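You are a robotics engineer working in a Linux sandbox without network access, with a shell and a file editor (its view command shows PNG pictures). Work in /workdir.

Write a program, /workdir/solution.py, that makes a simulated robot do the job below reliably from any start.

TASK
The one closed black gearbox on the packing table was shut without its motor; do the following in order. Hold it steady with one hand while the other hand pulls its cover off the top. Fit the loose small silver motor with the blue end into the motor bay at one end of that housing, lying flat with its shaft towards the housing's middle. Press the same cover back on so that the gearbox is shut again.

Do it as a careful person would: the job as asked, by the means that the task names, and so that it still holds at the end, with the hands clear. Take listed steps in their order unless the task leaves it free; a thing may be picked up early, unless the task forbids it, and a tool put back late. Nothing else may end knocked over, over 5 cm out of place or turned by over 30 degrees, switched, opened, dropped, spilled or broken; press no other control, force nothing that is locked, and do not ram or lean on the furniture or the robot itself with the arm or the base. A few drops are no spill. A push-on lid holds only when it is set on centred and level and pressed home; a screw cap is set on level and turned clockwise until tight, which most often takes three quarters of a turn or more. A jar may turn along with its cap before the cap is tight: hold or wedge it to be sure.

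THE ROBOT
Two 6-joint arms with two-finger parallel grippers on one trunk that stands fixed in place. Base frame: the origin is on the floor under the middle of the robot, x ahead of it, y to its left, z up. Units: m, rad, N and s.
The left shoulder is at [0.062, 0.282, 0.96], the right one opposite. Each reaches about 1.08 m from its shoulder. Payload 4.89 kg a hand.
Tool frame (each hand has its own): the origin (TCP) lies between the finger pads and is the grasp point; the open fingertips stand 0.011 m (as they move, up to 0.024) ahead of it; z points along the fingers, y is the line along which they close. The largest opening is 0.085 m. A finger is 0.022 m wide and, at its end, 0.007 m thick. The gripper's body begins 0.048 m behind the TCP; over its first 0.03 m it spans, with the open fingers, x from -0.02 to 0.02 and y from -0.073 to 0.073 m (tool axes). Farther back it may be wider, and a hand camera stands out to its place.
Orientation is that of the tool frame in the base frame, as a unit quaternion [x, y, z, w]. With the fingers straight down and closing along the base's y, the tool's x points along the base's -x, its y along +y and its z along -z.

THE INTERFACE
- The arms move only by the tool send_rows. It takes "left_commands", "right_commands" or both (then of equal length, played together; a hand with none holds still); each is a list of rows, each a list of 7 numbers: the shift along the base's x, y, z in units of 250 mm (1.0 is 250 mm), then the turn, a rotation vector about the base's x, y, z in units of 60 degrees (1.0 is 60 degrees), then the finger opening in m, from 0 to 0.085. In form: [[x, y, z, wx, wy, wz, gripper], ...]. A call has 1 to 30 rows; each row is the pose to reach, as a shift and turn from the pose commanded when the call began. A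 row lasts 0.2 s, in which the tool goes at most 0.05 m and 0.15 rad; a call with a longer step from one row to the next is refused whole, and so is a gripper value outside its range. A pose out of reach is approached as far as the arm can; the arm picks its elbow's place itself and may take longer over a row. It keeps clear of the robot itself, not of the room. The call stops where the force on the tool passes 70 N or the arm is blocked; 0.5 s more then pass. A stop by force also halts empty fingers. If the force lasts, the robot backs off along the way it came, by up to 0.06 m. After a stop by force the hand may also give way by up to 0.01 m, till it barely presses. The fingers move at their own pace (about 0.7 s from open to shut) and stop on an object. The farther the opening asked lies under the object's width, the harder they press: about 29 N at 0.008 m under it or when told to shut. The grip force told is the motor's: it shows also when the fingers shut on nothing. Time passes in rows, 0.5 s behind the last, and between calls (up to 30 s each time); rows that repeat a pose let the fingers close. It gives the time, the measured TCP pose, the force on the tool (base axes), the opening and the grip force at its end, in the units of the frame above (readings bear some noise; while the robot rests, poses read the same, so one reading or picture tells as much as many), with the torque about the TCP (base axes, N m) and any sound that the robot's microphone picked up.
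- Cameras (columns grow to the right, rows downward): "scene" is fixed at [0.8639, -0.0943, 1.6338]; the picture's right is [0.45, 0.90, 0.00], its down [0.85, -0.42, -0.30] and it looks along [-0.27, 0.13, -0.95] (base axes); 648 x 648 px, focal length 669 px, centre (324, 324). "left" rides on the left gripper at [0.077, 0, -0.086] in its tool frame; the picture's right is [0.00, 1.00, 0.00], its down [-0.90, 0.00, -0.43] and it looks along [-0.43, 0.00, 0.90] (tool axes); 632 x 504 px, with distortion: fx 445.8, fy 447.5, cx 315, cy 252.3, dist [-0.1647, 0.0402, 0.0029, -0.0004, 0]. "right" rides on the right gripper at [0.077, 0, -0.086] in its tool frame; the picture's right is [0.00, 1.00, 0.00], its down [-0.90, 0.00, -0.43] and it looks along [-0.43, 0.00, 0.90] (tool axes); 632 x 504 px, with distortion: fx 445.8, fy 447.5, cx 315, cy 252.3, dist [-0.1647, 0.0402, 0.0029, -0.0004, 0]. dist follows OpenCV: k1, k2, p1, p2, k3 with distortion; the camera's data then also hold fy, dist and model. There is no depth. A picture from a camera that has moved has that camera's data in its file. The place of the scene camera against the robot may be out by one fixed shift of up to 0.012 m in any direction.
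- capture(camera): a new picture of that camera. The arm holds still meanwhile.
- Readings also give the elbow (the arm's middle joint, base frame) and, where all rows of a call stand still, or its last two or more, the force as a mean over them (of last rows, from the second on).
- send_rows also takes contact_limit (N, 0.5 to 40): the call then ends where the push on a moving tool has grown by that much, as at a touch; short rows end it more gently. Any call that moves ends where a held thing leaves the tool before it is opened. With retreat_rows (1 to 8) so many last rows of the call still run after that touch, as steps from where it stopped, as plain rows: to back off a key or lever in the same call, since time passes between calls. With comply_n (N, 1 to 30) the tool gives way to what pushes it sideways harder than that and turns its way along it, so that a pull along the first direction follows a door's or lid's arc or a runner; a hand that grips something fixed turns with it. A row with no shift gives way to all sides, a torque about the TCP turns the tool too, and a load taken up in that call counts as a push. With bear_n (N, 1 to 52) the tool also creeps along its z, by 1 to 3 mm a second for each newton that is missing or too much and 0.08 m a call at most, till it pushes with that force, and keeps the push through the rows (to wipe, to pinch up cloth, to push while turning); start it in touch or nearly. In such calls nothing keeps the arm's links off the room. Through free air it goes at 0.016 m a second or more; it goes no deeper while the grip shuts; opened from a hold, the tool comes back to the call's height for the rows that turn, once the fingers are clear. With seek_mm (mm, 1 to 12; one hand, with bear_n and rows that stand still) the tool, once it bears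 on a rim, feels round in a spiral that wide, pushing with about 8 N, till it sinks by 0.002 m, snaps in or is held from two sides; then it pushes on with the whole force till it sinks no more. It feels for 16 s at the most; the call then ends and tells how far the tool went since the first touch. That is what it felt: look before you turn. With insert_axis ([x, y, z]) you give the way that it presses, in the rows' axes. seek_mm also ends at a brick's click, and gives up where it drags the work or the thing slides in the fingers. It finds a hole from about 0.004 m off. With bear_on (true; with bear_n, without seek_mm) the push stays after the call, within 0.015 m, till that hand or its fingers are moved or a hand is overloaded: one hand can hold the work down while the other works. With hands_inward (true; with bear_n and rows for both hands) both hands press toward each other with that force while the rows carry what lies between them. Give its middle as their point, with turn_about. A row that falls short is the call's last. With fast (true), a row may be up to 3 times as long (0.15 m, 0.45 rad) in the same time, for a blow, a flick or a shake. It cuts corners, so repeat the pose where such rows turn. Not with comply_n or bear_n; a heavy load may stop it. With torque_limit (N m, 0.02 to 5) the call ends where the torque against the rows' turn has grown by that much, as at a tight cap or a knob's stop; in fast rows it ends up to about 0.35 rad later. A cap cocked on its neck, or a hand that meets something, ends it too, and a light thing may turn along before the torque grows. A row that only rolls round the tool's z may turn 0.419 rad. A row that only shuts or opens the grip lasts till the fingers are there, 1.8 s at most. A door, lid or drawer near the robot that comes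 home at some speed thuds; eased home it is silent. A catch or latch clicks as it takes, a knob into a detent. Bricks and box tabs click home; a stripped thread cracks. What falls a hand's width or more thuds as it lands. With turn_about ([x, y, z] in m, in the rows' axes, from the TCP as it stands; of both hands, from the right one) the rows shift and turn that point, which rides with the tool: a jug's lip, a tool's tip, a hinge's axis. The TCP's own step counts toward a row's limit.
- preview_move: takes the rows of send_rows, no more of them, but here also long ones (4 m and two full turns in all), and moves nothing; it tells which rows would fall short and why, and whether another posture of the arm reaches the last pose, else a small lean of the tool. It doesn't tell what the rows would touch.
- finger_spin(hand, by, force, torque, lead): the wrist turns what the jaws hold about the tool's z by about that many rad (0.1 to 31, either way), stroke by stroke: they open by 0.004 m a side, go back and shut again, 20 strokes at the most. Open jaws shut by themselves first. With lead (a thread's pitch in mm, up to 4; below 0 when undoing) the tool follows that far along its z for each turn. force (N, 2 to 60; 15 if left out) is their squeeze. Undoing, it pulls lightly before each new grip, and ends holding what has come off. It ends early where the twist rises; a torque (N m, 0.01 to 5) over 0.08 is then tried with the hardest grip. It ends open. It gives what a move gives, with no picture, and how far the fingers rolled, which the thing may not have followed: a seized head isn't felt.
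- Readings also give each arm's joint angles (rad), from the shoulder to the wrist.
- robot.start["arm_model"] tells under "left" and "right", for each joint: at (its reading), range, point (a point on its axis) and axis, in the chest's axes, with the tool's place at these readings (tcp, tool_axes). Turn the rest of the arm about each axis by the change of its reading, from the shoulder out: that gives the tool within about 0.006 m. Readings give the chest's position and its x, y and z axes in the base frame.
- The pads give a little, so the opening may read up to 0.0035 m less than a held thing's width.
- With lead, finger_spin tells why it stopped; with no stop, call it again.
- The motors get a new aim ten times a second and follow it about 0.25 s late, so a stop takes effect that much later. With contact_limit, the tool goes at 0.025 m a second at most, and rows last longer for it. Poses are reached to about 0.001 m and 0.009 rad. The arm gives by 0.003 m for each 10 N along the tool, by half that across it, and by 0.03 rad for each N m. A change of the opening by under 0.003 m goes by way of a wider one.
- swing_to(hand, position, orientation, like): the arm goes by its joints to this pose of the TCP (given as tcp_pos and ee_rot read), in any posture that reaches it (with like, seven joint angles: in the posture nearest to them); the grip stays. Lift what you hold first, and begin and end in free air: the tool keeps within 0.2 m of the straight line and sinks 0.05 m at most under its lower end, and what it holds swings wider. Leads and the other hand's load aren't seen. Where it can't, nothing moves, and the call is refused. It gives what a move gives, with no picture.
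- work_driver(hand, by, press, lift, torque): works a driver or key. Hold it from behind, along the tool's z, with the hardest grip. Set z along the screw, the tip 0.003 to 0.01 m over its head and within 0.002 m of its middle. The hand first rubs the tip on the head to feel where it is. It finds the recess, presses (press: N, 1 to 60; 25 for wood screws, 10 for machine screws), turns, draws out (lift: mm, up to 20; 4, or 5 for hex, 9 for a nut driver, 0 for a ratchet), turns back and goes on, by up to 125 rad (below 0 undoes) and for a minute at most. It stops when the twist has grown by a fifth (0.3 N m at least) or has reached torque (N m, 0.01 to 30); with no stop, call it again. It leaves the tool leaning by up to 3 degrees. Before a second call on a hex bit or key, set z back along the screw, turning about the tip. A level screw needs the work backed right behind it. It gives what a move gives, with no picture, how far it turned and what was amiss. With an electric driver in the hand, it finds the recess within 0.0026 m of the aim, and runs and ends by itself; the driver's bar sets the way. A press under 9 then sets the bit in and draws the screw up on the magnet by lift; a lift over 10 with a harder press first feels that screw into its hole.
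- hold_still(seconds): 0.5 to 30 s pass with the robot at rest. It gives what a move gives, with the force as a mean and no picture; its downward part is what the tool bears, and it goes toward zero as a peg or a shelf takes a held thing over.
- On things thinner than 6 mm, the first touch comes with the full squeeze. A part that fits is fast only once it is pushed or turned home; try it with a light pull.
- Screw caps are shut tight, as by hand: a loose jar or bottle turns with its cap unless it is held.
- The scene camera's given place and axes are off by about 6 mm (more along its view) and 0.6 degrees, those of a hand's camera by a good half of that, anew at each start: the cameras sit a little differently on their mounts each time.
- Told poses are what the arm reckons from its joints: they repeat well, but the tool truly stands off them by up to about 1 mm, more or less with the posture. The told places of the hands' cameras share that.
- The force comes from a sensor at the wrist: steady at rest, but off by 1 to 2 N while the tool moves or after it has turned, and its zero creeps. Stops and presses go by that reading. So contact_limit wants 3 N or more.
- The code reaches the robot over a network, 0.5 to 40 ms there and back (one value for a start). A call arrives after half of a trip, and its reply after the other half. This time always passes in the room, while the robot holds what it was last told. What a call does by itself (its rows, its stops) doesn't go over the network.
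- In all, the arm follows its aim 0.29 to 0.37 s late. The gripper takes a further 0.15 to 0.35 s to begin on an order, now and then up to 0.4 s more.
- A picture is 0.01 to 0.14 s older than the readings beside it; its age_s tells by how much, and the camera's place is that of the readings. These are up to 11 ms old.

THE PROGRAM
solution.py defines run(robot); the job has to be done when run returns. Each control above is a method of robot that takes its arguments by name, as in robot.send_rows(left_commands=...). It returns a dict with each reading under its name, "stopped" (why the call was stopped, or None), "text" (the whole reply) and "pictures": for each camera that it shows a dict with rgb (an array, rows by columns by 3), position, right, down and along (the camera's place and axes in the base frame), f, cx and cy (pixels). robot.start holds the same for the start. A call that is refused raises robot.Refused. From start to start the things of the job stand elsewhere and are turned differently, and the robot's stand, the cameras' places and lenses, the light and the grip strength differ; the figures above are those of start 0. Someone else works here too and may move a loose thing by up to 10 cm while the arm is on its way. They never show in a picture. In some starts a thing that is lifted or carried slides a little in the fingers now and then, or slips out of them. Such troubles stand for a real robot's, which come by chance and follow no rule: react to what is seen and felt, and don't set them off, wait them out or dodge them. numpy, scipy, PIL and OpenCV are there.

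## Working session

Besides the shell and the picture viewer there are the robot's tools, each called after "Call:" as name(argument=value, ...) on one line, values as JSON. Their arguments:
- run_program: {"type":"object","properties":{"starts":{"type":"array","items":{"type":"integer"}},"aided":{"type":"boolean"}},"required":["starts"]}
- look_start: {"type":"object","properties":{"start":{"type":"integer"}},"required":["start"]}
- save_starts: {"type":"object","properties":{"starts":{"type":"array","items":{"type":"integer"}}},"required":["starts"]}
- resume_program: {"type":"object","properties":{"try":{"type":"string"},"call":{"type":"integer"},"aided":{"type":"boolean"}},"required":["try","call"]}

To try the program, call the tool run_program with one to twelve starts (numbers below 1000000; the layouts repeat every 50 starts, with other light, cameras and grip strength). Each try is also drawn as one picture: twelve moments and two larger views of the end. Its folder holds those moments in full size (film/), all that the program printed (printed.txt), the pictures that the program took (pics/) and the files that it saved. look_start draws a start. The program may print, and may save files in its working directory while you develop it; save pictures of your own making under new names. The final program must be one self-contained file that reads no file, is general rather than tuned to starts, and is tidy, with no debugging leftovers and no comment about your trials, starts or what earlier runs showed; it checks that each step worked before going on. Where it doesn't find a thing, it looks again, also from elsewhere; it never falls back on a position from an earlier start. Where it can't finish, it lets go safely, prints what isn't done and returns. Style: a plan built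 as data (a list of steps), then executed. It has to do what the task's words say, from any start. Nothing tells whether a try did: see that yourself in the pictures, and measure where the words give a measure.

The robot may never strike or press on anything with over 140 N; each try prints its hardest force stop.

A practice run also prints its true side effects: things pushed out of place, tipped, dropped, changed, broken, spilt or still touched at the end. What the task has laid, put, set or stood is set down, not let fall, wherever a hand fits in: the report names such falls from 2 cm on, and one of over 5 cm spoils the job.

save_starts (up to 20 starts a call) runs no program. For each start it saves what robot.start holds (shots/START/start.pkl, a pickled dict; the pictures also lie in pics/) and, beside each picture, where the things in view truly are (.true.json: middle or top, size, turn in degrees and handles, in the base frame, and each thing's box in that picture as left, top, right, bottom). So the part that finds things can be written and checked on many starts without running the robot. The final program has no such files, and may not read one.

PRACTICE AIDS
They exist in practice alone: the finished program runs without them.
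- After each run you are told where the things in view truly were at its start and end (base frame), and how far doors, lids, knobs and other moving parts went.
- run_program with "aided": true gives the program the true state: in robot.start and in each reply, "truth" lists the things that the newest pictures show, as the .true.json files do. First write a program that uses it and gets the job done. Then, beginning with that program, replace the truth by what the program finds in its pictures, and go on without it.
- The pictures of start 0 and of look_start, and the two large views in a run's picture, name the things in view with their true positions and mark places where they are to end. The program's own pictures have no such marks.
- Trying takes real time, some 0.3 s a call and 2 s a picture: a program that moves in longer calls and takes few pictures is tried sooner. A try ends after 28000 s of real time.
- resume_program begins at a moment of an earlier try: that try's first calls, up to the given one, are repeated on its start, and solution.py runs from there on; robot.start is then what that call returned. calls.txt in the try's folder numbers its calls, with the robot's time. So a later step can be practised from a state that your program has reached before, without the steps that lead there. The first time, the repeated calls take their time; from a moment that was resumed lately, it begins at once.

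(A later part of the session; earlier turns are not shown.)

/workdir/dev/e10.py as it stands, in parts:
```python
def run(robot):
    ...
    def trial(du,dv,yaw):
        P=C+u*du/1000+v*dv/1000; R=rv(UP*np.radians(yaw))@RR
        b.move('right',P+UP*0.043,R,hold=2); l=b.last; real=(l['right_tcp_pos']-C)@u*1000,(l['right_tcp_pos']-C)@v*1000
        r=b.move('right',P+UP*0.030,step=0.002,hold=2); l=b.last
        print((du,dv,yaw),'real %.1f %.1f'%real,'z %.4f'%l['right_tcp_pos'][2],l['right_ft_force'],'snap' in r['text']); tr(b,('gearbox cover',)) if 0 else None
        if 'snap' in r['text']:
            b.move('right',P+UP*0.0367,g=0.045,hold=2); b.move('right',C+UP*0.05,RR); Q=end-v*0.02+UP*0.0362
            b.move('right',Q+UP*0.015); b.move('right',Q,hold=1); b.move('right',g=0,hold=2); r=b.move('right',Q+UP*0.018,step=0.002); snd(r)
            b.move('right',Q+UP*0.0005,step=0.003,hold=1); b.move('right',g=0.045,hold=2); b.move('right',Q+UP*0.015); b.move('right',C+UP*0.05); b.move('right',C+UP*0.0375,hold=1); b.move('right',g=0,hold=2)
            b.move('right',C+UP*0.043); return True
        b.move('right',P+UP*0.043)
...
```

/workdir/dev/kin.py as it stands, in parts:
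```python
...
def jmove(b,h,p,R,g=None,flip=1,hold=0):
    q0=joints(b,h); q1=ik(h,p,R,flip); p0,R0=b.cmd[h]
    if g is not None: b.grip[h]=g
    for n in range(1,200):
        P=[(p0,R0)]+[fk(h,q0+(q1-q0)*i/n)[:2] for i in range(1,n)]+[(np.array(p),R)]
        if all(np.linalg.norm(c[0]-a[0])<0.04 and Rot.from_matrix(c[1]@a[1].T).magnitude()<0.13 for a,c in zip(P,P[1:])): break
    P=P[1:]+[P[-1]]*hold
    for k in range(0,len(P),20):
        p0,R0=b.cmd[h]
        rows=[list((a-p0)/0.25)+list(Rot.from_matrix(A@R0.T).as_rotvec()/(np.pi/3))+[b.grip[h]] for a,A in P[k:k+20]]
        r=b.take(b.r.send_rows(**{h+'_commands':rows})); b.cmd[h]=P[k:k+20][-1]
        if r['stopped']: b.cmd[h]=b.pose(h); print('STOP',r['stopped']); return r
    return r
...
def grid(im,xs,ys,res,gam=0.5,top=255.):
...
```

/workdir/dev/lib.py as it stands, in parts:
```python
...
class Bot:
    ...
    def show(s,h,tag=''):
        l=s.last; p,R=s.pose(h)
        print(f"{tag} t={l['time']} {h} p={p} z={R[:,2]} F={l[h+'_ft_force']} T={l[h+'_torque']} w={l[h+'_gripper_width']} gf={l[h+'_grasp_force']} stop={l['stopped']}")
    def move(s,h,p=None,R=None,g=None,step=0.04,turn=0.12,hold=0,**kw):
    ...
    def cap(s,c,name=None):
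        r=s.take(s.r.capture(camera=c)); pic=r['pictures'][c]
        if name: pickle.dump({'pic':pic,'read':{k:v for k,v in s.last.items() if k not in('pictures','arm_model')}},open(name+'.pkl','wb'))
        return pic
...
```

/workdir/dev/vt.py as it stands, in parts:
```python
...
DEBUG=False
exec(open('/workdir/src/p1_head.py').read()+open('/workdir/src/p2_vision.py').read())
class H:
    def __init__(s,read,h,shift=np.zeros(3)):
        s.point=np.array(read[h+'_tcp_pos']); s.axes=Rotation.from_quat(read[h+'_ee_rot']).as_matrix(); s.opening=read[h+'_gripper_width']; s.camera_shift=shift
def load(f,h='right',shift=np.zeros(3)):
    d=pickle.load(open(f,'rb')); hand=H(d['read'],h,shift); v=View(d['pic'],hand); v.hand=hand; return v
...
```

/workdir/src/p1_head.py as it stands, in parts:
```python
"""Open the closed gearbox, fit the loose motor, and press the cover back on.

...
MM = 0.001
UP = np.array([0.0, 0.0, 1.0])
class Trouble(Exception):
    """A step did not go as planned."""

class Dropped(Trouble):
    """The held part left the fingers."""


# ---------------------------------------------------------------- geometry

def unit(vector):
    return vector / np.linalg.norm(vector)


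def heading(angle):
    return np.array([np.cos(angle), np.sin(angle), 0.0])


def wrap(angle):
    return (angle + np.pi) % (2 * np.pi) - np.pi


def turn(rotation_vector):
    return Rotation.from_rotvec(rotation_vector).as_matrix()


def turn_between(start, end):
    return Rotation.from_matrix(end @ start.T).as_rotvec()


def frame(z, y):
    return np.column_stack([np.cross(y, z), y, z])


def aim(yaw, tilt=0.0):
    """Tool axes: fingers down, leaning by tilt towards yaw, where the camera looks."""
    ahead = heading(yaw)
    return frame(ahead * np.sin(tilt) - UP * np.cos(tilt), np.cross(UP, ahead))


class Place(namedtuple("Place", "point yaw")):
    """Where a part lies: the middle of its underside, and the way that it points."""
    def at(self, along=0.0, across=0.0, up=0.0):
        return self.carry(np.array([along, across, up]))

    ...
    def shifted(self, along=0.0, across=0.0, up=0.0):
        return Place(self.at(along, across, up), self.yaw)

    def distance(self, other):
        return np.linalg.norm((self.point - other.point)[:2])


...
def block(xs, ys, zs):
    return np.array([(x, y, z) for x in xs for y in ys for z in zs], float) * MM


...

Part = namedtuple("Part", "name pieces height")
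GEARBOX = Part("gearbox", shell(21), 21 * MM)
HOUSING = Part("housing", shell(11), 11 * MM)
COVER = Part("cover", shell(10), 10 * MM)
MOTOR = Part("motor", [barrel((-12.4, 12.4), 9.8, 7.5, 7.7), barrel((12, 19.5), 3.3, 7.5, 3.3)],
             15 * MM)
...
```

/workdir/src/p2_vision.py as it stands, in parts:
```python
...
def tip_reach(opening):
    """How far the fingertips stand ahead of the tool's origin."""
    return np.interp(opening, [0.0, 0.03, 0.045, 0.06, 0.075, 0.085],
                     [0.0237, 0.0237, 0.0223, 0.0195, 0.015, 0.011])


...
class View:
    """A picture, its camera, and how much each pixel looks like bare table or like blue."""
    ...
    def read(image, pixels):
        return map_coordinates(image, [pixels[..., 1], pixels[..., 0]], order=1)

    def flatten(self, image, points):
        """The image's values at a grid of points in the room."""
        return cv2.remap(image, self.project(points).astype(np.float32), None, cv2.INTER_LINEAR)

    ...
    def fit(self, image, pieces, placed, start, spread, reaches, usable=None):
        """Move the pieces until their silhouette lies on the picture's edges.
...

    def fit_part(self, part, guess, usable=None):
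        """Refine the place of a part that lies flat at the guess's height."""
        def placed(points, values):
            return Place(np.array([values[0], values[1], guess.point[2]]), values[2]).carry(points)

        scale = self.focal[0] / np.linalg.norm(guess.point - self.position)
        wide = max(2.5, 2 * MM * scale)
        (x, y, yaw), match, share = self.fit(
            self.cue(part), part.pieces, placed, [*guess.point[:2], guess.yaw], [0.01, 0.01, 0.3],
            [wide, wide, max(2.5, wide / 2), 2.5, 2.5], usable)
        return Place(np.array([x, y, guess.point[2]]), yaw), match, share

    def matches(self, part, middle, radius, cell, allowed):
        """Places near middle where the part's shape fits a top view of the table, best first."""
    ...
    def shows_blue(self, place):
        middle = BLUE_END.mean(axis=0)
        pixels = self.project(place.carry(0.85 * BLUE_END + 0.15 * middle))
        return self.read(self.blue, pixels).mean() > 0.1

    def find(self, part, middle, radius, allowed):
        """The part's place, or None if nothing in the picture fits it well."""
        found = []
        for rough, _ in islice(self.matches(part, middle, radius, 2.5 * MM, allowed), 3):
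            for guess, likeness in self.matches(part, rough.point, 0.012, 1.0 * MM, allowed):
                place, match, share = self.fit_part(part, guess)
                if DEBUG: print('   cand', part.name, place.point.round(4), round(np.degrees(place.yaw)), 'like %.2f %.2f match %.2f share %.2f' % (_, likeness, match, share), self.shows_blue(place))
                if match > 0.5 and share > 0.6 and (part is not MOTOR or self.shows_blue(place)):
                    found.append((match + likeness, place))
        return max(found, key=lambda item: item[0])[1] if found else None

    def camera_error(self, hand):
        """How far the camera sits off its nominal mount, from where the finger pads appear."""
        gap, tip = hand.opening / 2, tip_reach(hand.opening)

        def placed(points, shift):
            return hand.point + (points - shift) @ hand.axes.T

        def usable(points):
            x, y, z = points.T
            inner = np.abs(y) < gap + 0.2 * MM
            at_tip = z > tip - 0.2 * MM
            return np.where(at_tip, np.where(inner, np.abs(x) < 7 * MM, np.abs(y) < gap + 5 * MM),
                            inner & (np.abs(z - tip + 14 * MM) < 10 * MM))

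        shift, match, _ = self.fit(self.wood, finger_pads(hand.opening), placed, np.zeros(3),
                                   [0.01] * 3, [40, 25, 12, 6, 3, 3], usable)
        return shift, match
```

View /workdir/runs/010_start29/film/06_31s.png

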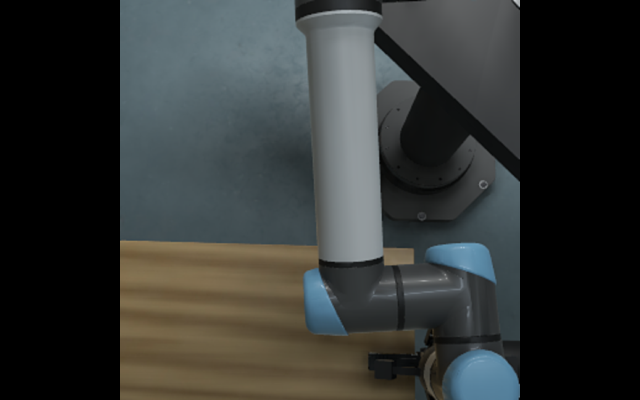

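```bash
cd /workdir && python3 - <<'EOF'
s=open('src/p2_vision.py').read()
a=s.index("    def find("); b=s.index("    def camera_error(")
s=s[:a]+'''    def find(self, part, middle, radius, allowed):
        """The part's place, or None if nothing in the picture fits it well."""
        for rough, _ in islice(self.matches(part, middle, radius, 2.5 * MM, allowed), 3):
            for guess, likeness in self.matches(part, rough.point, 0.012, 1.0 * MM, allowed):
                if part is MOTOR:
                    place, match, share = self.fit_part(part, guess)
                    good = likeness > 0.85 and self.shows_blue(place)
                else:
                    fits = [self.fit_part(part, Place(guess.point, guess.yaw + flip))
                            for flip in (0.0, np.pi)]
                    place, match, share = max(fits, key=lambda fit: fit[1])
                    good = likeness > 0.65 and match > 0.55
                if DEBUG: print('   cand', part.name, place.point.round(4), round(np.degrees(place.yaw), 1), 'like %.2f %.2f match %.2f share %.2f' % (_, likeness, match, share), good)
                if good and share > 0.6:
                    return place
        return None

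'''+s[b:]
open('src/p2_vision.py','w').write(s)
EOF
cat > src/p3_arm.py <<'EOF'


# ---------------------------------------------------------------- arms

SHOULDERS = {"left": np.array([0.06, 0.42, 0.96]), "right": np.array([0.06, -0.42, 0.96])}
UPPER_ARM, FOREARM, WRIST_OFFSET, WRIST_LINK, HAND_LENGTH = 0.425, 0.3922, 0.1333, 0.0997, 0.242
JOINTS_LOW = np.array([-2.9, -1.6, 0.12, -1.1, -2.9, -2.98])
JOINTS_HIGH = np.array([2.9, 1.9, 2.85, 4.7, 2.9, 2.98])
CAMERA_BEHIND = 0.077


def joint_angles(side, point, axes, flip=1):
    """The six joint angles for a tool pose with the elbow up, or None if out of reach."""
    mirror = np.array([1.0, 1.0 if side == "left" else -1.0, 1.0])
    x, z = axes[:, 0] * mirror, axes[:, 2] * mirror
    wrist = (point - SHOULDERS[side]) * mirror - HAND_LENGTH * z
    pan = np.arctan2(-wrist[1], wrist[0]) - np.arcsin(min(1, WRIST_OFFSET / np.hypot(*wrist[:2])))
    outward = heading(-pan)
    normal = np.cross(UP, outward)
    link = flip * unit(np.cross(z, normal))
    reach, rise = (wrist - WRIST_LINK * link) @ np.column_stack([outward, UP])
    cosine = (reach ** 2 + rise ** 2 - UPPER_ARM ** 2 - FOREARM ** 2) / (2 * UPPER_ARM * FOREARM)
    if abs(cosine) > 1:
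        return None
    elbow = np.arccos(cosine)
    lift = np.arctan2(reach, rise) - np.arctan2(FOREARM * np.sin(elbow), UPPER_ARM + FOREARM * cosine)
    pitch = wrap(lift + elbow - np.arctan2(-link[2], link @ outward) - 1.8) + 1.8
    angles = np.array([pan, lift, elbow, pitch, flip * np.arccos(np.clip(-z @ normal, -1, 1)),
                       np.arctan2(x @ np.cross(z, link), -x @ link)])
    return angles if np.all((angles > JOINTS_LOW) & (angles < JOINTS_HIGH)) else None


def hand_spheres(opening):
    """Spheres (x, y, z, radius) in the tool frame that enclose the hand and its camera."""
    gap, tip = opening / 2 / MM, tip_reach(opening) / MM
    spheres = [(0, 0, z, 42) for z in (-85, -110, -135, -160)] + [(0, 0, z, 62) for z in (-205, -245)]
    for side in (-1, 1):
        spheres += [(x, side * (gap + 3.5), tip - 5, 5.5) for x in (-7, 0, 7)]
        spheres += [(0, side * (gap + 5), tip - 18, 12), (0, side * (gap + 10), tip - 42, 18),
                    (0, side * (gap / 2 + 36), -58, 19), (80, side * 12, -100, 24)]
    return np.array(spheres) * MM


class Pose(namedtuple("Pose", "point yaw tilt")):
    """A pose of the working hand, whose fingers always close along a level line."""

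    @property
    def axes(self):
        return aim(self.yaw, self.tilt)

    @property
    def joints(self):
        return joint_angles("right", self.point, self.axes)

    def moved(self, shift):
        return self._replace(point=self.point + shift)

    def backed(self, distance):
        return self.moved(-distance * self.axes[:, 2])

    def line_to(self, goal):
        """Poses on the way to the goal, turning the way round that the wrist can."""
        short = wrap(goal.yaw - self.yaw)
        for swing in (short, short - np.sign(short) * 2 * np.pi):
            shift, lean = goal.point - self.point, goal.tilt - self.tilt
            count = int(max(np.linalg.norm(shift) / 0.03, np.hypot(swing, lean) / 0.12)) + 1
            poses = [Pose(self.point + t * shift, self.yaw + t * swing, self.tilt + t * lean)
                     for t in np.arange(1, count + 1) / count]
            joints = [pose.joints for pose in poses]
            if all(q is not None for q in joints) and np.all(np.abs(np.diff(joints, axis=0)) < 0.8):
                return poses
        return None


class Grip(namedtuple("Grip", "twist tilt along tips contact opening")):
    """How a part is held: the hand's twist and tilt against it, the place along it, the
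    heights of the fingertips and of the contact over its underside, and the opening before."""

    def pose(self, place):
        yaw, slope, rise = place.yaw + self.twist, np.tan(self.tilt), self.contact - self.tips
        far = min(rise / max(slope, 1e-6), 0.022 / np.cos(self.tilt) - rise * slope)
        corner = place.at(self.along, up=self.tips) - heading(yaw) * (far - rise * slope) / 2
        return Pose(corner - aim(yaw, self.tilt) @ (0.011, 0, tip_reach(0)), yaw, self.tilt)


class Hand:
    """One arm: its readings, the pose that it was last told, and its moves."""

    def __init__(self, robot, side, readings):
        self.robot, self.side, self.readings = robot, side, readings
        self.camera_shift = np.zeros(3)
        self.told = (self.point, self.axes)
        self.grip = min(self.opening, 0.085)

    @property
    def point(self):
        return np.array(self.readings[self.side + "_tcp_pos"])

    @property
    def axes(self):
        return Rotation.from_quat(self.readings[self.side + "_ee_rot"]).as_matrix()

    @property
    def opening(self):
        return self.readings[self.side + "_gripper_width"]

    @property
    def force(self):
        return np.array(self.readings[self.side + "_ft_force"])

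    @property
    def pose(self):
        point, axes = self.told
        yaw = np.arctan2(-axes[0, 1], axes[1, 1])
        return Pose(point, yaw, np.arctan2(axes[:, 2] @ heading(yaw), -axes[2, 2]))

    def follow(self, path, **limits):
        """Go through (point, axes) pairs. Returns whether the arm stopped on the way."""
        for first in range(0, len(path), 30):
            chunk = path[first:first + 30]
            rows = [[*((point - self.told[0]) / 0.25),
                     *(turn_between(self.told[1], axes) / (np.pi / 3)), self.grip]
                    for point, axes in chunk]
            reply = self.robot.send_rows(**{self.side + "_commands": rows}, **limits)
            self.readings.update(reply)
            if DEBUG: dbg_reply(self, reply)
            if reply["stopped"]:
                self.told = (self.point, self.axes)
                return True
            self.told = chunk[-1]
        return False

    def move(self, point, axes=None, step=0.03, rest=1, **limits):
        """Go straight to a pose. Returns whether the arm stopped on the way."""
        start, start_axes = self.told
        twist = np.zeros(3) if axes is None else turn_between(start_axes, axes)
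        count = int(max(np.linalg.norm(point - start) / step, np.linalg.norm(twist) / 0.12)) + 1
        path = [(start + t * (point - start), turn(t * twist) @ start_axes)
                for t in np.arange(1, count + 1) / count]
        return self.follow(path + path[-1:] * rest, **limits)

    def shift(self, vector, **options):
        return self.move(self.told[0] + vector, **options)

    def go(self, point, axes=None, step=0.03):
        """Go straight through free air."""
        if self.move(point, axes, step) or np.linalg.norm(self.point - point) > 0.008:
            raise Trouble(f"the {self.side} hand was stopped on its way")

    def settle(self, point, axes):
        """Go to a pose through free air, and correct what the servos leave over."""
        self.go(point, axes, step=0.015)
        for _ in range(3):
            if np.linalg.norm(self.point - point) < 0.5 * MM:
                break
            self.told = (self.point, self.axes)
            self.move(point, axes, rest=2)

    def feel(self, vector):
        """Creep along the vector. Returns whether something was touched."""
        return self.shift(vector, step=1.0 * MM, rest=0, contact_limit=4)

    def set_grip(self, opening):
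        """Open or shut the fingers and wait for them. Returns the opening reached."""
        self.grip = opening
        for _ in range(4):
            before = self.opening
            self.follow([self.told] * 3)
            if abs(self.opening - opening) < 1.5 * MM:
                break
            if self.readings[self.side + "_grasp_force"] > 15 and self.opening <= before + MM:
                break
        return self.opening

    def swing(self, point, axes, angles):
        """Go by the joints to a pose, in the posture nearest to the given angles."""
        reply = self.robot.swing_to(hand=self.side, position=list(point),
                                    orientation=list(Rotation.from_matrix(axes).as_quat()),
                                    like=list(np.insert(angles, 2, 0.0)))
        self.readings.update(reply)
        self.told = (self.point, self.axes)
        if reply["stopped"] or np.linalg.norm(self.point - point) > 0.01:
            raise Trouble(f"the {self.side} arm could not change its posture")

    def picture(self):
        reply = self.robot.capture(camera=self.side)
        self.readings.update(reply)
        if DEBUG: dbg_picture(self, reply)
        return reply["pictures"][self.side]

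    def look(self):
        return View(self.picture(), self)


# ---------------------------------------------------------------- the table

class Table:
    """The table's front left corner, and a map of where its top is bare.

    The corner's x runs from the front edge to the back, its y out over the left edge.
    """

    CELL = 0.003
    ORIGIN = np.array([0.0, -0.9])
    USUAL_HEIGHT = 0.76
    TALLEST = 0.33

    def __init__(self, view):
        x, y = np.meshgrid(np.arange(0, 1.5, self.CELL), np.arange(0, 1.8, self.CELL))
        self.grid = np.stack([x + self.ORIGIN[0], y + self.ORIGIN[1],
                              np.full(x.shape, self.USUAL_HEIGHT)], -1)
        self.bare = np.zeros(x.shape, bool)
        self.corner = self.find_corner(view)
        self.add(view)

    def surface(self, view):
        """Where the view shows bare table, and where it shows something else."""
        seen = view.flatten(view.seen, self.grid) > 0.99
        wood = (view.flatten(view.wood, self.grid) > 0.4) & (view.flatten(view.tint, self.grid) > 0.4)
        return seen & wood, seen & ~wood

    def find_corner(self, view):
        bare, other = self.surface(view)
        bare = cv2.morphologyEx(bare.astype(np.uint8), cv2.MORPH_OPEN, np.ones((5, 5), np.uint8))
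        count, labels, stats, _ = cv2.connectedComponentsWithStats(bare)
        if count < 2:
            raise Trouble("the table is not in view")
        top = labels == 1 + np.argmax(stats[1:, cv2.CC_STAT_AREA])
        rim = self.grid[top & (cv2.dilate(other.astype(np.uint8), np.ones((3, 3), np.uint8)) > 0)]

        def edges(yaw):
            depth, across, _ = (rim @ turn(UP * yaw)).T
            front, side = depth < np.percentile(depth, 1) + 0.005, across > np.percentile(across, 99) - 0.005
            return front.sum(), side.sum(), np.median(depth[front]), np.median(across[side])

        yaw = max(np.radians(np.arange(-10, 80, 0.25)), key=lambda angle: sum(edges(angle)[:2]))
        on_front, on_side, depth, across = edges(yaw)
        if min(on_front, on_side) * self.CELL < 0.15:
            raise Trouble("the table's front and left edges are not both in view")
        return Place(turn(UP * yaw) @ (depth, across, self.USUAL_HEIGHT), yaw)

    def add(self, view):
        """Enter a view into the map. Whatever is large and not seen to be bare may be tall."""
        self.bare |= self.surface(view)[0]
        taken = (~self.bare & self.holds(self.grid, 0.025)).astype(np.uint8)
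        disc = cv2.getStructuringElement(cv2.MORPH_ELLIPSE, (21, 21))
        tall = cv2.morphologyEx(taken, cv2.MORPH_OPEN, disc)
        self.distances = cv2.distanceTransform(1 - tall, cv2.DIST_L2, 5) * self.CELL

    def holds(self, points, margin=0.0):
        local = self.corner.local(points)
        return (local[..., 0] > margin) & (local[..., 1] < -margin)

    def room(self, points):
        """The level distance from each point to the nearest tall thing."""
        return View.read(self.distances, (points[..., :2] - self.ORIGIN) / self.CELL)

    def clearance(self, centres, radii):
        above = centres[:, 2] - self.corner.point[2] - self.TALLEST
        return np.min(np.hypot(self.room(centres), np.maximum(above, 0)) - radii)

    def bare_spot(self, near):
        """The middle of a hand's breadth of bare table close to the given point."""
        free = cv2.distanceTransform(self.bare.astype(np.uint8), cv2.DIST_L2, 5) * self.CELL
        worth = 4 * np.minimum(free, 0.085) - np.linalg.norm(self.grid - near, axis=-1)
        return self.grid[np.unravel_index(np.argmax(worth), worth.shape)].copy()

    def set_height(self, height):
        self.grid[..., 2] = height
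        self.corner = self.corner.shifted(up=height - self.corner.point[2])
EOF
cat > dev/t9.py <<'EOF'
exec(open('/workdir/dev/vt.py').read()+open('/workdir/src/p3_arm.py').read())
u=unit(np.array([1.,1,0])); vv=unit(np.array([-1.,1,0])); T=[]
for s in S:
    t0=time.time(); t=Table(load(f'runs/015_start{s}/sl.pkl','left')); dt=time.time()-t0
    print(s,round(t.corner.point@u,4),round(t.corner.point@vv,4),np.degrees(t.corner.yaw),round(dt,2),t.corner.local(t.bare_spot(t.corner.at(.15,-.12))))
    t.add(load(f'runs/015_start{s}/sr.pkl'))
    im=np.dstack([t.bare*255,np.clip(t.distances*1500,0,255),(t.distances==0)*255]).astype(np.uint8)
    T.append(cv2.resize(im[100:520,60:450],(260,280)))
cv2.imwrite('pics/a.png',np.vstack([np.hstack(T[:6]),np.hstack(T[6:])]))
EOF
python3 dev/t9.py
```

```text
0 0.4562 -0.1496 44.5 0.3 [ 0.1494 -0.1185  0.    ]
8 0.4518 -0.2524 45.0 0.27 [ 0.1506 -0.1209  0.    ]
11 0.3533 -0.1993 44.5 0.27 [ 0.1505 -0.1197  0.    ]
15 0.4047 -0.1997 44.5 0.24 [ 0.15   -0.1193  0.    ]
21 0.3512 -0.2013 44.5 0.2 [ 0.1505 -0.1198  0.    ]
28 0.4497 -0.2489 44.75 0.24 [ 0.149  -0.1195  0.    ]
30 0.3627 -0.1506 45.0 0.24 [ 0.1506 -0.1209  0.    ]
32 0.4476 -0.1994 45.0 0.2 [ 0.1506 -0.1188  0.    ]
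59 0.4053 -0.2039 44.75 0.21 [ 0.1297 -0.0841  0.    ]
74 0.4031 -0.2036 45.0 0.21 [ 0.1506 -0.1209  0.    ]
83 0.3521 -0.1559 45.0 0.19 [ 0.1485 -0.1199  0.    ]
86 0.4058 -0.1502 45.25 0.22 [ 0.1577 -0.1815  0.    ]
```

View /workdir/pics/a.png

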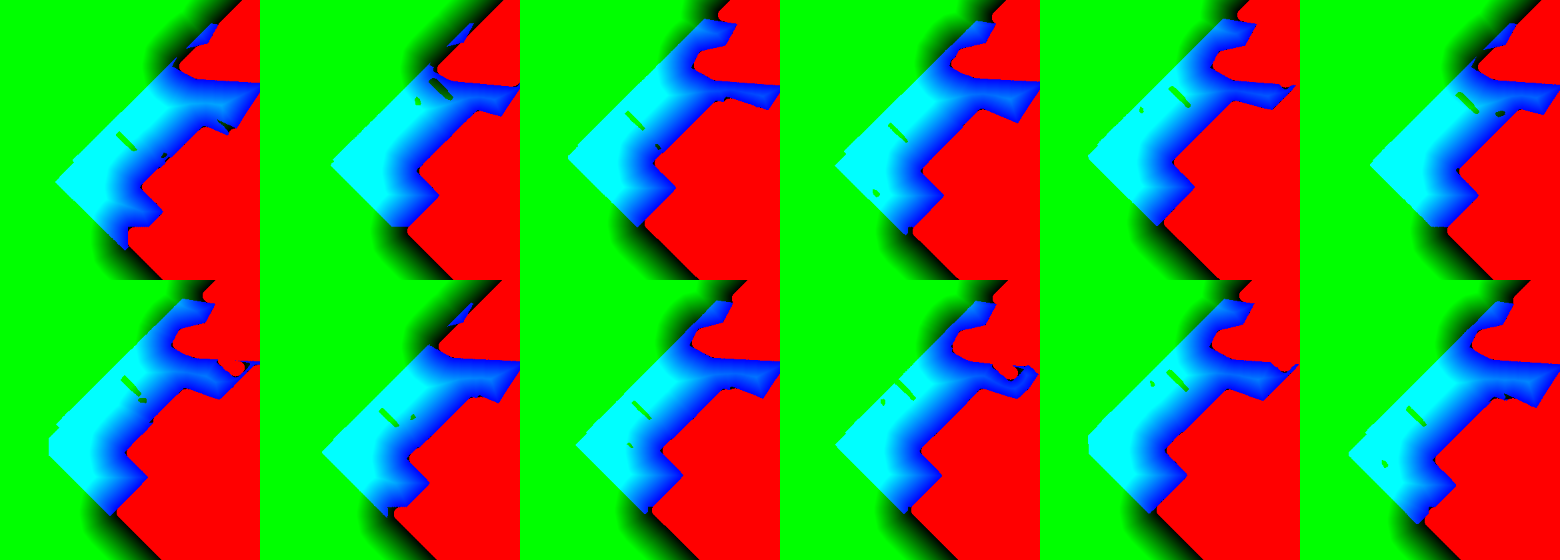

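```bash
cd /workdir && python3 - <<'EOF'
s=open('src/p3_arm.py').read()
s=s.replace('''        disc = cv2.getStructuringElement(cv2.MORPH_ELLIPSE, (21, 21))
        tall = cv2.morphologyEx(taken, cv2.MORPH_OPEN, disc)
''','''        patch = (self.grid[:31, :31] - self.grid[15, 15]) @ turn(UP * self.corner.yaw)
        square = (np.abs(patch).max(axis=-1) < 0.03).astype(np.uint8)
        tall = cv2.morphologyEx(taken, cv2.MORPH_OPEN, square)
''')
open('src/p3_arm.py','w').write(s)
EOF
cat > src/p4_job.py <<'EOF'


# ---------------------------------------------------------------- the job

ATTEMPTS = 6
HOVER = 0.05             # the hand waits and looks this far back from a grip
CARRY_HEIGHT = 0.02
OVERHANG_START = 0.020   # along the gearbox: from here on it stands out over the edge
VISE_TIPS = 0.025        # along the gearbox: how far the holding fingers reach
VISE_TOP = 0.0085        # their upper edge stays under the seam between housing and cover
SEAT = (-0.0418, 0.0, 0.0024)   # the fitted motor's place in the housing

GEARBOX_GRIPS = [Grip(twist, tilt, -0.01, 0.003, 0.012, 0.05)
                 for twist in (0, np.pi) for tilt in np.radians([0, 8, 16, 24, 32])]
FETCH_GRIPS = [Grip(twist, tilt, 0.003 * abs(np.sin(twist)), 0.002, 0.0075,
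                    0.038 + 0.016 * abs(np.sin(twist)))
               for twist in np.radians(np.arange(-180, 180, 10))
               for tilt in np.radians([0, 10, 20, 30, 35, 40])]
FITTING_GRIP = Grip(0, 0, 0.002, 0.0055, 0.0075, 0.04)
PULLING_GRIP = Grip(0, 0, 0.038, 0.0125, 0.017, 0.045)
COVER_GRIP = Grip(0, 0, 0.0, 0.0015, 0.006, 0.047)


class Job:
    """What is known of the table and the parts, and the ways of handling them."""

    def __init__(self, robot):
        readings = dict(robot.start)
        self.robot = robot
        self.left, self.right = Hand(robot, "left", readings), Hand(robot, "right", readings)
        self.table = self.site = self.home = None
        self.places = {}     # where each part that lies on the table was last seen
        self.held = None     # the part in the right hand, and the grip on it
        self.clamped = False

    # ---- keeping clear of things

    def clearance(self, pose, opening, ignore=None):
        """The gap between the right hand, with what it holds, and everything else."""
        spheres = hand_spheres(opening)
        centres, radii = pose.point + spheres[:, :3] @ pose.axes.T, spheres[:, 3]
        gaps = [self.table.clearance(centres, radii)]
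        if self.held and self.held[0] is not MOTOR:
            corners = self.held_place(pose).carry(np.vstack(self.held[0].pieces))
            gaps.append(self.table.room(corners).min())
        for part, place in self.places.items():
            if part is not ignore:
                corners = np.vstack(part.pieces)
                local = place.local(centres)
                nearest = np.clip(local, corners.min(axis=0), corners.max(axis=0))
                gaps.append(np.min(np.linalg.norm(local - nearest, axis=1) - radii))
        if self.clamped:
            vise = hand_spheres(0.02)
            others = self.left.point + vise[:, :3] @ self.left.axes.T
            gaps.append(np.min(np.linalg.norm(centres[:, None] - others, axis=2)
                               - radii[:, None] - vise[:, 3]))
        return min(gaps)

    def route(self, start, goal, opening):
        """Poses from start to goal, if need be by way of the table's free front strip."""
        def in_front(pose):
            depth = self.table.corner.local(pose.point)[0]
            return pose.moved(-heading(self.table.corner.yaw) * max(depth - 0.1, 0.0))

        ends = min(self.clearance(start, opening), self.clearance(goal, opening))
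        best, best_gap = None, min(ends - MM, 0.002)
        for vias in ([], [in_front(start)], [in_front(goal)], [in_front(start), in_front(goal)]):
            legs = [a.line_to(b) for a, b in zip([start] + vias, vias + [goal])]
            if None not in legs:
                poses = sum(legs, [])
                gap = min(self.clearance(pose, opening) for pose in poses)
                if gap > min(ends - MM, 0.02):
                    return poses
                if gap > best_gap:
                    best, best_gap = poses, gap
        return best

    def travel(self, goal):
        """Take the right hand to a pose, and stop there."""
        poses = self.route(self.right.pose, goal, self.right.grip)
        if poses is None:
            raise Trouble("there is no free way for the right hand")
        stopped = self.right.follow([(pose.point, pose.axes) for pose in poses + poses[-1:]])
        if stopped or np.linalg.norm(self.right.point - goal.point) > 0.008:
            raise Trouble("the right hand was stopped on its way")

    def within_reach(self, pose):
        """The pose, drawn towards the shoulder until the arm reaches it easily."""
        inward = unit((SHOULDERS["right"] - pose.point) * (1, 1, 0))
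        for pull in np.arange(0, 0.3, 0.01):
            joints = pose.moved(inward * pull).joints
            if joints is not None and joints[2] > 0.35:
                return pose.moved(inward * pull)
        raise Trouble("a viewpoint is out of reach")

    # ---- finding the parts

    def spot(self, view, part, middle, radius):
        """Find a part in a view, on the open table and apart from the other parts."""
        def allowed(points):
            mask = self.table.holds(points) & (self.table.room(points) > 0)
            mask &= np.linalg.norm((points - SHOULDERS["right"])[..., :2], axis=-1) < 1.12
            if HOUSING in self.places and part is COVER:
                mask &= np.abs(self.places[HOUSING].local(points)[..., :2] / (0.1, 0.02)).max(axis=-1) > 1
            return mask

        return view.find(part, middle, radius, allowed)

    def overviews(self):
        """Views of the whole table, from one place after another."""
        corner = self.table.corner
        self.right.set_grip(0.085)
        for depth, across in ((0.02, -0.2), (0.02, -0.45), (0.02, -0.68), (0.1, -0.55), (0.1, -0.1)):
            self.travel(self.within_reach(Pose(corner.at(depth, across, 0.3), corner.yaw, 0.15)))
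            yield self.right.look(), corner.at(0.2, across)

    def search(self, part):
        for view, middle in self.overviews():
            place = self.spot(view, part, middle, 0.35)
            if place is not None:
                return place
        raise Trouble(f"the {part.name} is nowhere to be seen")

    def look_for(self, part):
        """See where a part lies: from here if it is near its last place, else from elsewhere."""
        last = self.places.pop(part, None)
        place = None
        if last is not None:
            place = self.spot(self.right.look(), part, last.point, 0.13)
        self.places[part] = place or self.search(part)
        if DEBUG: dbg_place(self, part, self.places[part])
        return self.places[part]

    def measure(self, part):
        """The exact place of a gearbox half, seen from straight above its wide end."""
        for _ in range(3):
            guess = self.places[part]
            wide_end = part.pieces[0][:, 0].min()
            self.travel(Pose(guess.at(wide_end + CAMERA_BEHIND, 0, 0.065), guess.yaw, 0))
            view = self.right.look()
            place, match, _ = view.fit_part(part, guess, lambda points: points[:, 0] < 0.01, 4 * MM)
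            if DEBUG: print('   measure', part.name, round(match, 2)); dbg_place(self, part, place)
            if match < 0.7:
                break
            self.places[part] = place
            if place.distance(guess) < 2.5 * MM:
                return place
        raise Trouble(f"the {part.name} is not where it was")

    # ---- picking and placing

    def held_place(self, pose):
        """Where the held part is when the hand is at this pose."""
        grip = self.held[1]
        upright = Place(np.zeros(3), pose.yaw - grip.twist)
        return Place(pose.point - grip.pose(upright).point, upright.yaw)

    def plan_grip(self, part, grips, targets):
        """The easiest grip that can take the part from its place to one of the targets."""
        def strain(pose, opening):
            joints = [pose.joints, pose.backed(HOVER).joints, pose.moved(UP * CARRY_HEIGHT).joints]
            gap = min(self.clearance(at, opening, part) for at in (pose, pose.backed(HOVER)))
            if gap < 3 * MM or any(q is None for q in joints):
                return np.inf
            return 1.5 * max(0, 0.5 - joints[0][2]) + 40 * max(0, 0.015 - gap)

        def cost(grip):
            skew = abs(wrap(4 * grip.twist)) / 4
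            awkward = grip.tilt + 2 * skew + 0.6 * abs(np.sin(grip.twist)) + 0.02 * abs(grip.twist)
            return awkward + strain(grip.pose(self.places[part]), grip.opening)

        for effort, grip in sorted((cost(grip), grip) for grip in grips):
            if effort == np.inf:
                break
            start = grip.pose(self.places[part]).moved(UP * 2 * CARRY_HEIGHT)
            for target in targets:
                goal = grip.pose(target)
                if strain(goal, grip.opening) < 0.5 and self.route(
                        start, goal.moved(UP * 2 * CARRY_HEIGHT), grip.opening):
                    return grip, target
        return None

    def approach(self, part, grips, targets):
        """Hover over a part and look, until it is seen lying still under the hand.

        Returns a grip and a target, or None if no grip will do where the part lies.
        """
        for _ in range(ATTEMPTS):
            if part not in self.places:
                self.look_for(part)
            expected, plan = self.places[part], self.plan_grip(part, grips, targets)
            if plan is None:
                return None
            self.right.set_grip(plan[0].opening)
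            self.travel(plan[0].pose(expected).backed(HOVER))
            hovering = self.right.point
            seen = self.look_for(part)
            if (seen.distance(expected) < 0.01 and abs(wrap(seen.yaw - expected.yaw)) < 0.2
                    and np.linalg.norm(self.right.point - hovering) < MM):
                return self.plan_grip(part, [plan[0]], targets) or self.plan_grip(part, grips, targets)
        raise Trouble(f"the {part.name} is not seen at one place twice")

    def grasp(self, part, grip, place, width=None):
        """Go down on a part and shut the fingers on it."""
        pose = grip.pose(place)
        self.right.set_grip(grip.opening)
        self.travel(pose.backed(HOVER * 0.7))
        if self.right.move(pose.point, pose.axes, step=0.005, contact_limit=8):
            raise Trouble(f"the fingers touched something beside the {part.name}")
        self.right.settle(pose.point, pose.axes)
        opening = self.right.set_grip(0.0)
        if DEBUG: print('   grasp', part.name, np.round(grip, 3), opening, 'err', (self.right.point - pose.point).round(4))
        if opening < 0.012 or (width is not None and abs(opening - width) > 3 * MM):
            raise Trouble(f"the fingers did not close on the {part.name} as they should")
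        self.held, self.held_width = (part, grip), opening
        self.places.pop(part, None)

    def check_hold(self):
        if abs(self.right.opening - self.held_width) > 6 * MM:
            raise Trouble(f"the {self.held[0].name} slipped out of the fingers")

    def carry(self, target, height=CARRY_HEIGHT):
        """Take the held part to a point above the target."""
        goal = self.held[1].pose(target).moved(UP * height)
        self.right.go(self.right.told[0] + UP * (goal.point - self.right.told[0])[2], step=0.01)
        self.check_hold()
        self.travel(goal)
        self.check_hold()

    def set_down(self):
        """Lower the held part until the table bears it, let go, and draw back."""
        part, grip = self.held
        place = self.held_place(self.right.pose)
        height = place.point[2] - self.table.corner.point[2]
        if not self.right.shift(-UP * (height - 2 * MM), step=0.004, rest=0, contact_limit=5):
            self.right.feel(-UP * 5 * MM)
        self.places[part] = place.shifted(up=-height)
        self.release(grip.opening)

    def release(self, opening):
        self.held = None
        self.right.set_grip(opening)
        pose = self.right.pose
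        height = pose.point[2] - self.table.corner.point[2]
        self.right.go(pose.backed(np.clip(0.085 - height, 0.0, HOVER)).point, step=0.015)

    def recover(self):
        """After a mishap: put down what is still held, and get the open hand up and clear."""
        if self.held and self.right.set_grip(0.0) > 0.012:
            self.set_down()
            return
        if self.held:
            place = self.held_place(self.right.pose)
            self.places[self.held[0]] = place.shifted(up=self.table.corner.point[2] - place.point[2])
        self.release(max(self.right.grip, 0.04))

    def relocate(self, part, grips, targets, tolerance):
        """Move a part across the table, and see that it lies at the target."""
        plan = self.approach(part, grips, targets)
        if plan is None:
            raise Trouble(f"the {part.name} cannot be gripped where it lies")
        grip, target = plan
        place = self.places[part]
        self.grasp(part, grip, place, None if part is MOTOR else 0.026)
        if part is GEARBOX and self.home is None:
            self.home = place
        self.carry(target)
        self.right.settle(grip.pose(target).point + UP * CARRY_HEIGHT, grip.pose(target).axes)
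        self.set_down()
        place = self.look_for(part)
        if place.distance(target) > tolerance or (
                part is not MOTOR and abs(wrap(place.yaw - target.yaw)) > 10 * tolerance):
            raise Trouble(f"the {part.name} did not come to lie where it should")

    def stage_motor(self):
        """Lay the motor on a free spot near the work site, where it is easy to grip."""
        spots = [self.site.at(along, across) for along in (-0.19, -0.23, -0.27, -0.31, -0.35)
                 for across in (0.02, 0.06, -0.02)]
        others = [place for part, place in self.places.items() if part is not MOTOR]
        free = [spot for spot in spots
                if all(np.abs(place.local(spot)[:2] / (0.11, 0.08)).max() > 1 for place in others)]
        twists = np.radians([0, -30, 30, -60, -90, 60, -120, -150, 90, 180, 120, 150])
        self.relocate(MOTOR, FETCH_GRIPS,
                      [Place(spot, self.site.yaw + twist) for spot in free[:3] for twist in twists], 0.04)

    # ---- the holding hand

    def vise_pose(self, place, back=0.0, up=0.0):
        """The left hand lies level and points at the housing's narrow end, its camera on top."""
        edge = -self.table.corner.local(place.point)[1]
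        tips = max(VISE_TIPS, edge + 4 * MM)
        ahead = heading(place.yaw)
        return (place.at(tips + tip_reach(0) + back, 0, VISE_TOP - 0.011 + up),
                frame(-ahead, np.cross(UP, ahead)))

    def unclamp(self):
        self.left.set_grip(0.045)
        self.clamped = False
        self.left.go(self.left.told[0] - 0.05 * self.left.told[1][:, 2], step=0.01)


def find_table(job):
    """See the table's corner with the left hand's camera, then take that hand aside."""
    for hand in (job.right, job.left):
        hand.go(np.append(hand.point[:2], 1.15))
    for lookout in ((0.52, 0.22, 1.15), (0.44, 0.28, 1.22), (0.58, 0.14, 1.2)):
        job.left.go(np.array(lookout), aim(0.0))
        try:
            job.table = Table(job.left.look())
        except Trouble as trouble:
            print("Looking again:", trouble)
            continue
        job.left.go(job.table.corner.at(0.2, 0.15, 0.35))
        return
    raise Trouble("the table's corner was not found")


def gauge_table(job):
    """Find the right camera's true mount, feel the table's height, and sight its left edge."""
    table, hand = job.table, job.right
    yaw = table.corner.yaw + np.pi / 2
    spot = table.bare_spot(table.corner.at(0.13, -0.14))
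    hand.set_grip(0.085)
    job.travel(job.within_reach(Pose(spot + UP * 0.2, yaw, 0)))
    job.travel(Pose(spot + UP * 0.05, yaw, 0))
    shift, match = View(hand.picture()).camera_error(hand)
    if DEBUG: print('   camera', shift * 1000, match)
    if match < 0.6 or np.linalg.norm(shift) > 0.02:
        raise Trouble("the fingers are not seen clearly against the table")
    hand.camera_shift = shift
    hand.set_grip(0.0)
    hand.go(spot + UP * (tip_reach(0) + 0.012))
    touched = hand.feel(-UP * 0.028)
    height = hand.point[2] - tip_reach(0)
    hand.go(spot + UP * 0.08)
    if DEBUG: print('   height', height)
    if not touched or abs(height - spot[2]) > 0.007:
        raise Trouble("the table was not felt where it was seen")
    table.set_height(height)

    depth = np.clip(0.56 - table.corner.point @ heading(table.corner.yaw), 0.14, 0.21)
    edge = table.corner.shifted(depth)
    hand.set_grip(0.085)
    job.travel(Pose(edge.at(0, -0.03, 0.08), yaw, 0))
    view = hand.look()
    (offset, twist), match, _ = view.fit(
        view.wood, [block((-70, 70), (0, 60), (0,))],
        lambda points, values: Place(edge.at(0, values[0]), edge.yaw + values[1]).carry(points),
        [0, 0], [0.02, 0.05], [40, 20, 8, 3, 3], lambda points: points[:, 1] < 0.1 * MM)
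    if DEBUG: print('   edge', offset, np.degrees(edge.yaw + twist), match, edge.at(0, offset) @ heading(np.pi * .75))
    if match < 0.5:
        raise Trouble("the table's left edge is not seen clearly")
    edge = Place(edge.at(0, offset), edge.yaw + twist)
    table.corner = edge.shifted(-depth)
    job.site = Place(edge.at(0, -OVERHANG_START), edge.yaw + np.pi / 2)


def survey(job):
    """Map the table, and find the gearbox and the motor on it."""
    views = list(islice(job.overviews(), 3))
    for view, _ in views:
        job.table.add(view)
    for part in (GEARBOX, MOTOR):
        sightings = (job.spot(view, part, middle, 0.3) for view, middle in views)
        job.places[part] = next(filter(None, sightings), None) or job.search(part)
        if DEBUG: dbg_place(job, part, job.places[part])


def clear_site(job):
    """Move the motor if it lies where the gearbox or its cover has to go."""
    along, across, _ = job.site.local((job.places.get(MOTOR) or job.look_for(MOTOR)).point)
    if along > -0.15 and -0.08 < across < 0.14:
        job.stage_motor()


def ready_vise(job):
    """Turn the left arm so that its hand lies level beside the table's edge."""
    point, axes = job.vise_pose(job.site, back=0.05, up=0.1)
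    entry, entry_axes = point + heading(job.table.corner.yaw) * 0.08, turn(UP * 0.5) @ axes
    angles = joint_angles("left", entry, entry_axes, flip=-1)
    if angles is None:
        raise Trouble("the left hand cannot reach the table's edge")
    job.left.swing(entry, entry_axes, angles)
    job.left.set_grip(0.045)
    job.left.go(point, axes)
    job.left.go(point - UP * 0.1)


def bring_gearbox(job):
    job.relocate(GEARBOX, GEARBOX_GRIPS, [job.site], 0.004)


def hold_housing(job):
    """Shut the left hand on the housing's narrow end, under the seam."""
    place = job.measure(GEARBOX)
    job.left.go(*job.vise_pose(place, back=0.045))
    point, axes = job.vise_pose(place)
    blocked = job.left.move(point, axes, step=0.005, contact_limit=6)
    if not blocked:
        job.left.settle(point, axes)
    if blocked or abs(job.left.set_grip(0.0) - 0.02) > 2.5 * MM:
        job.unclamp()
        raise Trouble("the left hand did not get hold of the housing")
    job.clamped = True


def pull_cover(job):
    """Pull the cover straight up off the held housing, and lay it down beside it."""
    job.right.set_grip(PULLING_GRIP.opening)
    place = job.measure(GEARBOX)
    job.grasp(COVER, PULLING_GRIP, place, 0.02)
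    resting = job.left.force[2]
    job.right.shift(UP * 0.02, step=0.002, rest=2, contact_limit=35)
    if DEBUG: print('   pull', job.left.force, job.right.force, job.left.opening, job.right.opening)
    if job.left.force[2] - resting > 4 or job.right.opening < 0.015:
        job.right.move(PULLING_GRIP.pose(place).point, step=0.004)
        job.release(PULLING_GRIP.opening)
        raise Trouble("the cover did not come off")
    job.places[HOUSING] = job.places.pop(GEARBOX)
    job.carry(place.shifted(-0.048, 0.065), HOUSING.height + 0.012)
    job.set_down()
    job.look_for(COVER)


def motor_height(job, housing):
    """How high the motor's top lies over the table, felt with the shut fingertips."""
    hand = job.right
    hand.set_grip(0.0)
    job.travel(Pose(housing.at(SEAT[0], 0, tip_reach(0) + 0.035), housing.yaw, 0))
    hand.shift(-UP * 0.011, step=0.005, contact_limit=5) or hand.feel(-UP * 0.012)
    height = housing.local(hand.point)[2] - tip_reach(0)
    hand.go(hand.told[0] + UP * 0.025)
    if DEBUG: print('   motor top', height)
    return height


def fit_motor(job):
    """Lower the motor into the bay, slide it up to the bay's front wall, and let it sink in."""
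    hand = job.right
    housing = job.measure(HOUSING)
    entry = housing.shifted(SEAT[0] - 3.5 * MM)
    while job.approach(MOTOR, [FITTING_GRIP], [entry.shifted(up=0.015)]) is None:
        job.stage_motor()
    job.grasp(MOTOR, FITTING_GRIP, job.places[MOTOR], 0.0195)
    job.carry(entry)
    above = FITTING_GRIP.pose(entry).moved(UP * (HOUSING.height + 3 * MM))
    hand.settle(above.point, above.axes)
    hand.feel(-UP * 0.012)
    tips = housing.local(hand.point)[2] - tip_reach(0)
    if DEBUG: print('   rim', tips, housing.local(hand.point), hand.opening)
    hand.shift(UP * 0.9 * MM, rest=2)
    ahead = heading(housing.yaw)
    resting = job.left.force @ ahead
    for _ in range(14):
        hand.shift(ahead * 0.8 * MM, rest=2)
        if DEBUG: print('   slide', (housing.local(hand.point) * 1000).round(1), round(job.left.force @ ahead - resting, 1))
        if job.left.force @ ahead - resting > 1.4:
            break
    job.release(0.03)
    motor_height(job, housing)


def close_cover(job):
    """Set the cover on the housing, press it home, and try it with a light pull."""
    hand = job.right
    housing = job.measure(HOUSING)
    if job.approach(COVER, [COVER_GRIP], [housing.shifted(up=0.025)]) is None:
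        raise Trouble("the cover cannot be gripped where it lies")
    cover = job.measure(COVER)
    job.grasp(COVER, COVER_GRIP, cover, 0.026)
    seat = COVER_GRIP.pose(housing.shifted(cover.local(hand.point)[0], up=HOUSING.height))
    job.carry(housing, HOUSING.height + 0.012)
    for offset in (0.0, 1.2, -1.2, 2.4, -2.4):
        point = seat.point + heading(housing.yaw) * offset * MM
        hand.settle(point + UP * 0.006, seat.axes)
        resting = job.left.force[2]
        hand.move(point - UP * 0.007, step=0.002, rest=2, contact_limit=25)
        if DEBUG: print('   press', offset, ((hand.point - seat.point) * 1000).round(1), hand.force)
        hand.move(point + UP * 0.0035, step=0.003, rest=2)
        if DEBUG: print('   tug', job.left.force[2] - resting, hand.force)
        if job.left.force[2] - resting > 2.2:
            hand.move(point)
            job.places[GEARBOX] = job.places.pop(HOUSING)
            job.release(COVER_GRIP.opening)
            return
    raise Trouble("the cover did not snap on")


def return_gearbox(job):
    if job.clamped:
        job.unclamp()
    job.relocate(GEARBOX, GEARBOX_GRIPS, [job.home], 0.01)


def withdraw(job):
    """Take both hands up and away from the work."""
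    job.left.go(job.left.told[0] + UP * 0.1)
    job.travel(job.right.pose.backed(0.08))


PLAN = [
    ("find the table", find_table),
    ("gauge the table", gauge_table),
    ("find the gearbox and the motor", survey),
    ("clear the work site", clear_site),
    ("ready the holding hand", ready_vise),
    ("bring the gearbox to the holding hand", bring_gearbox),
    ("hold the housing", hold_housing),
    ("pull the cover off", pull_cover),
    ("fit the motor", fit_motor),
    ("press the cover back on", close_cover),
    ("put the gearbox back", return_gearbox),
    ("withdraw the hands", withdraw),
]


def run(robot):
    job = Job(robot)
    for name, step in PLAN:
        if DEBUG: print('==', name, job.right.readings['time'])
        step(job)
EOF
python3 - <<'EOF'
s=open('/workdir/src/p2_vision.py').read()
s=s.replace("def fit_part(self, part, guess, usable=None):","def fit_part(self, part, guess, usable=None, doubt=2 * MM):").replace("wide = max(2.5, 2 * MM * scale)","wide = max(2.5, doubt * scale)")
open('/workdir/src/p2_vision.py','w').write(s)
s=open('/workdir/src/p1_head.py').read()
s=s.replace('''Part = namedtuple("Part", "name pieces height")
''','''class Part:
    """A part's shape as convex pieces. Its x runs from the wide or blue end to the other."""

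    def __init__(self, name, pieces, height):
        self.name, self.pieces, self.height = name, pieces, height


''').replace('''

class Dropped(Trouble):
    """The held part left the fingers."""
''','')
open('/workdir/src/p1_head.py','w').write(s)
EOF
cat > src/dbg.py <<'EOF'


DEBUG = True
np.set_printoptions(precision=4, suppress=True, linewidth=200)
COUNT = [0]
def dbg_reply(hand, reply):
    for l in reply['text'].split('\n'):
        if not l.startswith(('time', 'left_', 'right_', 'chest')): print('   >>', reply['time'], hand.side, l[:150], hand.point, hand.opening)
def dbg_picture(hand, reply):
    import pickle
    COUNT[0] += 1
    pickle.dump({'pic': reply['pictures'][hand.side], 'shift': hand.camera_shift, 'side': hand.side, 'read': {k: v for k, v in hand.readings.items() if k not in ('pictures', 'arm_model')}}, open('p%02d.pkl' % COUNT[0], 'wb'))
    print('   picture', COUNT[0], reply['time'])
def dbg_place(job, part, place):
    name = {'gearbox': 'closed gearbox', 'housing': 'closed gearbox', 'cover': 'gearbox cover', 'motor': 'toy motor'}[part.name]
    out = ''
    for t in job.right.readings.get('truth') or []:
        if t['name'] == name:
            true = Place(np.array(t['centre']), np.radians(t['yaw'])).shifted(-0.0043 if part is MOTOR else 0)
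            out = 'err %s %.1f tilt %s z %.3f' % ((true.local(place.point)[:2] * 1000).round(1), np.degrees(wrap(place.yaw - true.yaw)), t['tilt'], t['centre'][2])
    print('   place', part.name, place.point, round(np.degrees(place.yaw), 1), out)
EOF
cat > build.sh <<'EOF'
#!/bin/bash
# build.sh [final]
cd /workdir
if [ "$1" = final ]; then cat src/p[1-4]_*.py | grep -v 'if DEBUG' > solution.py; else cat src/p[1-4]_*.py src/dbg.py > solution.py; fi
python3 -c "import ast;ast.parse(open('solution.py').read())" && wc -l solution.py
EOF
chmod +x build.sh; ./build.sh
```

```text
1151 solution.py
```

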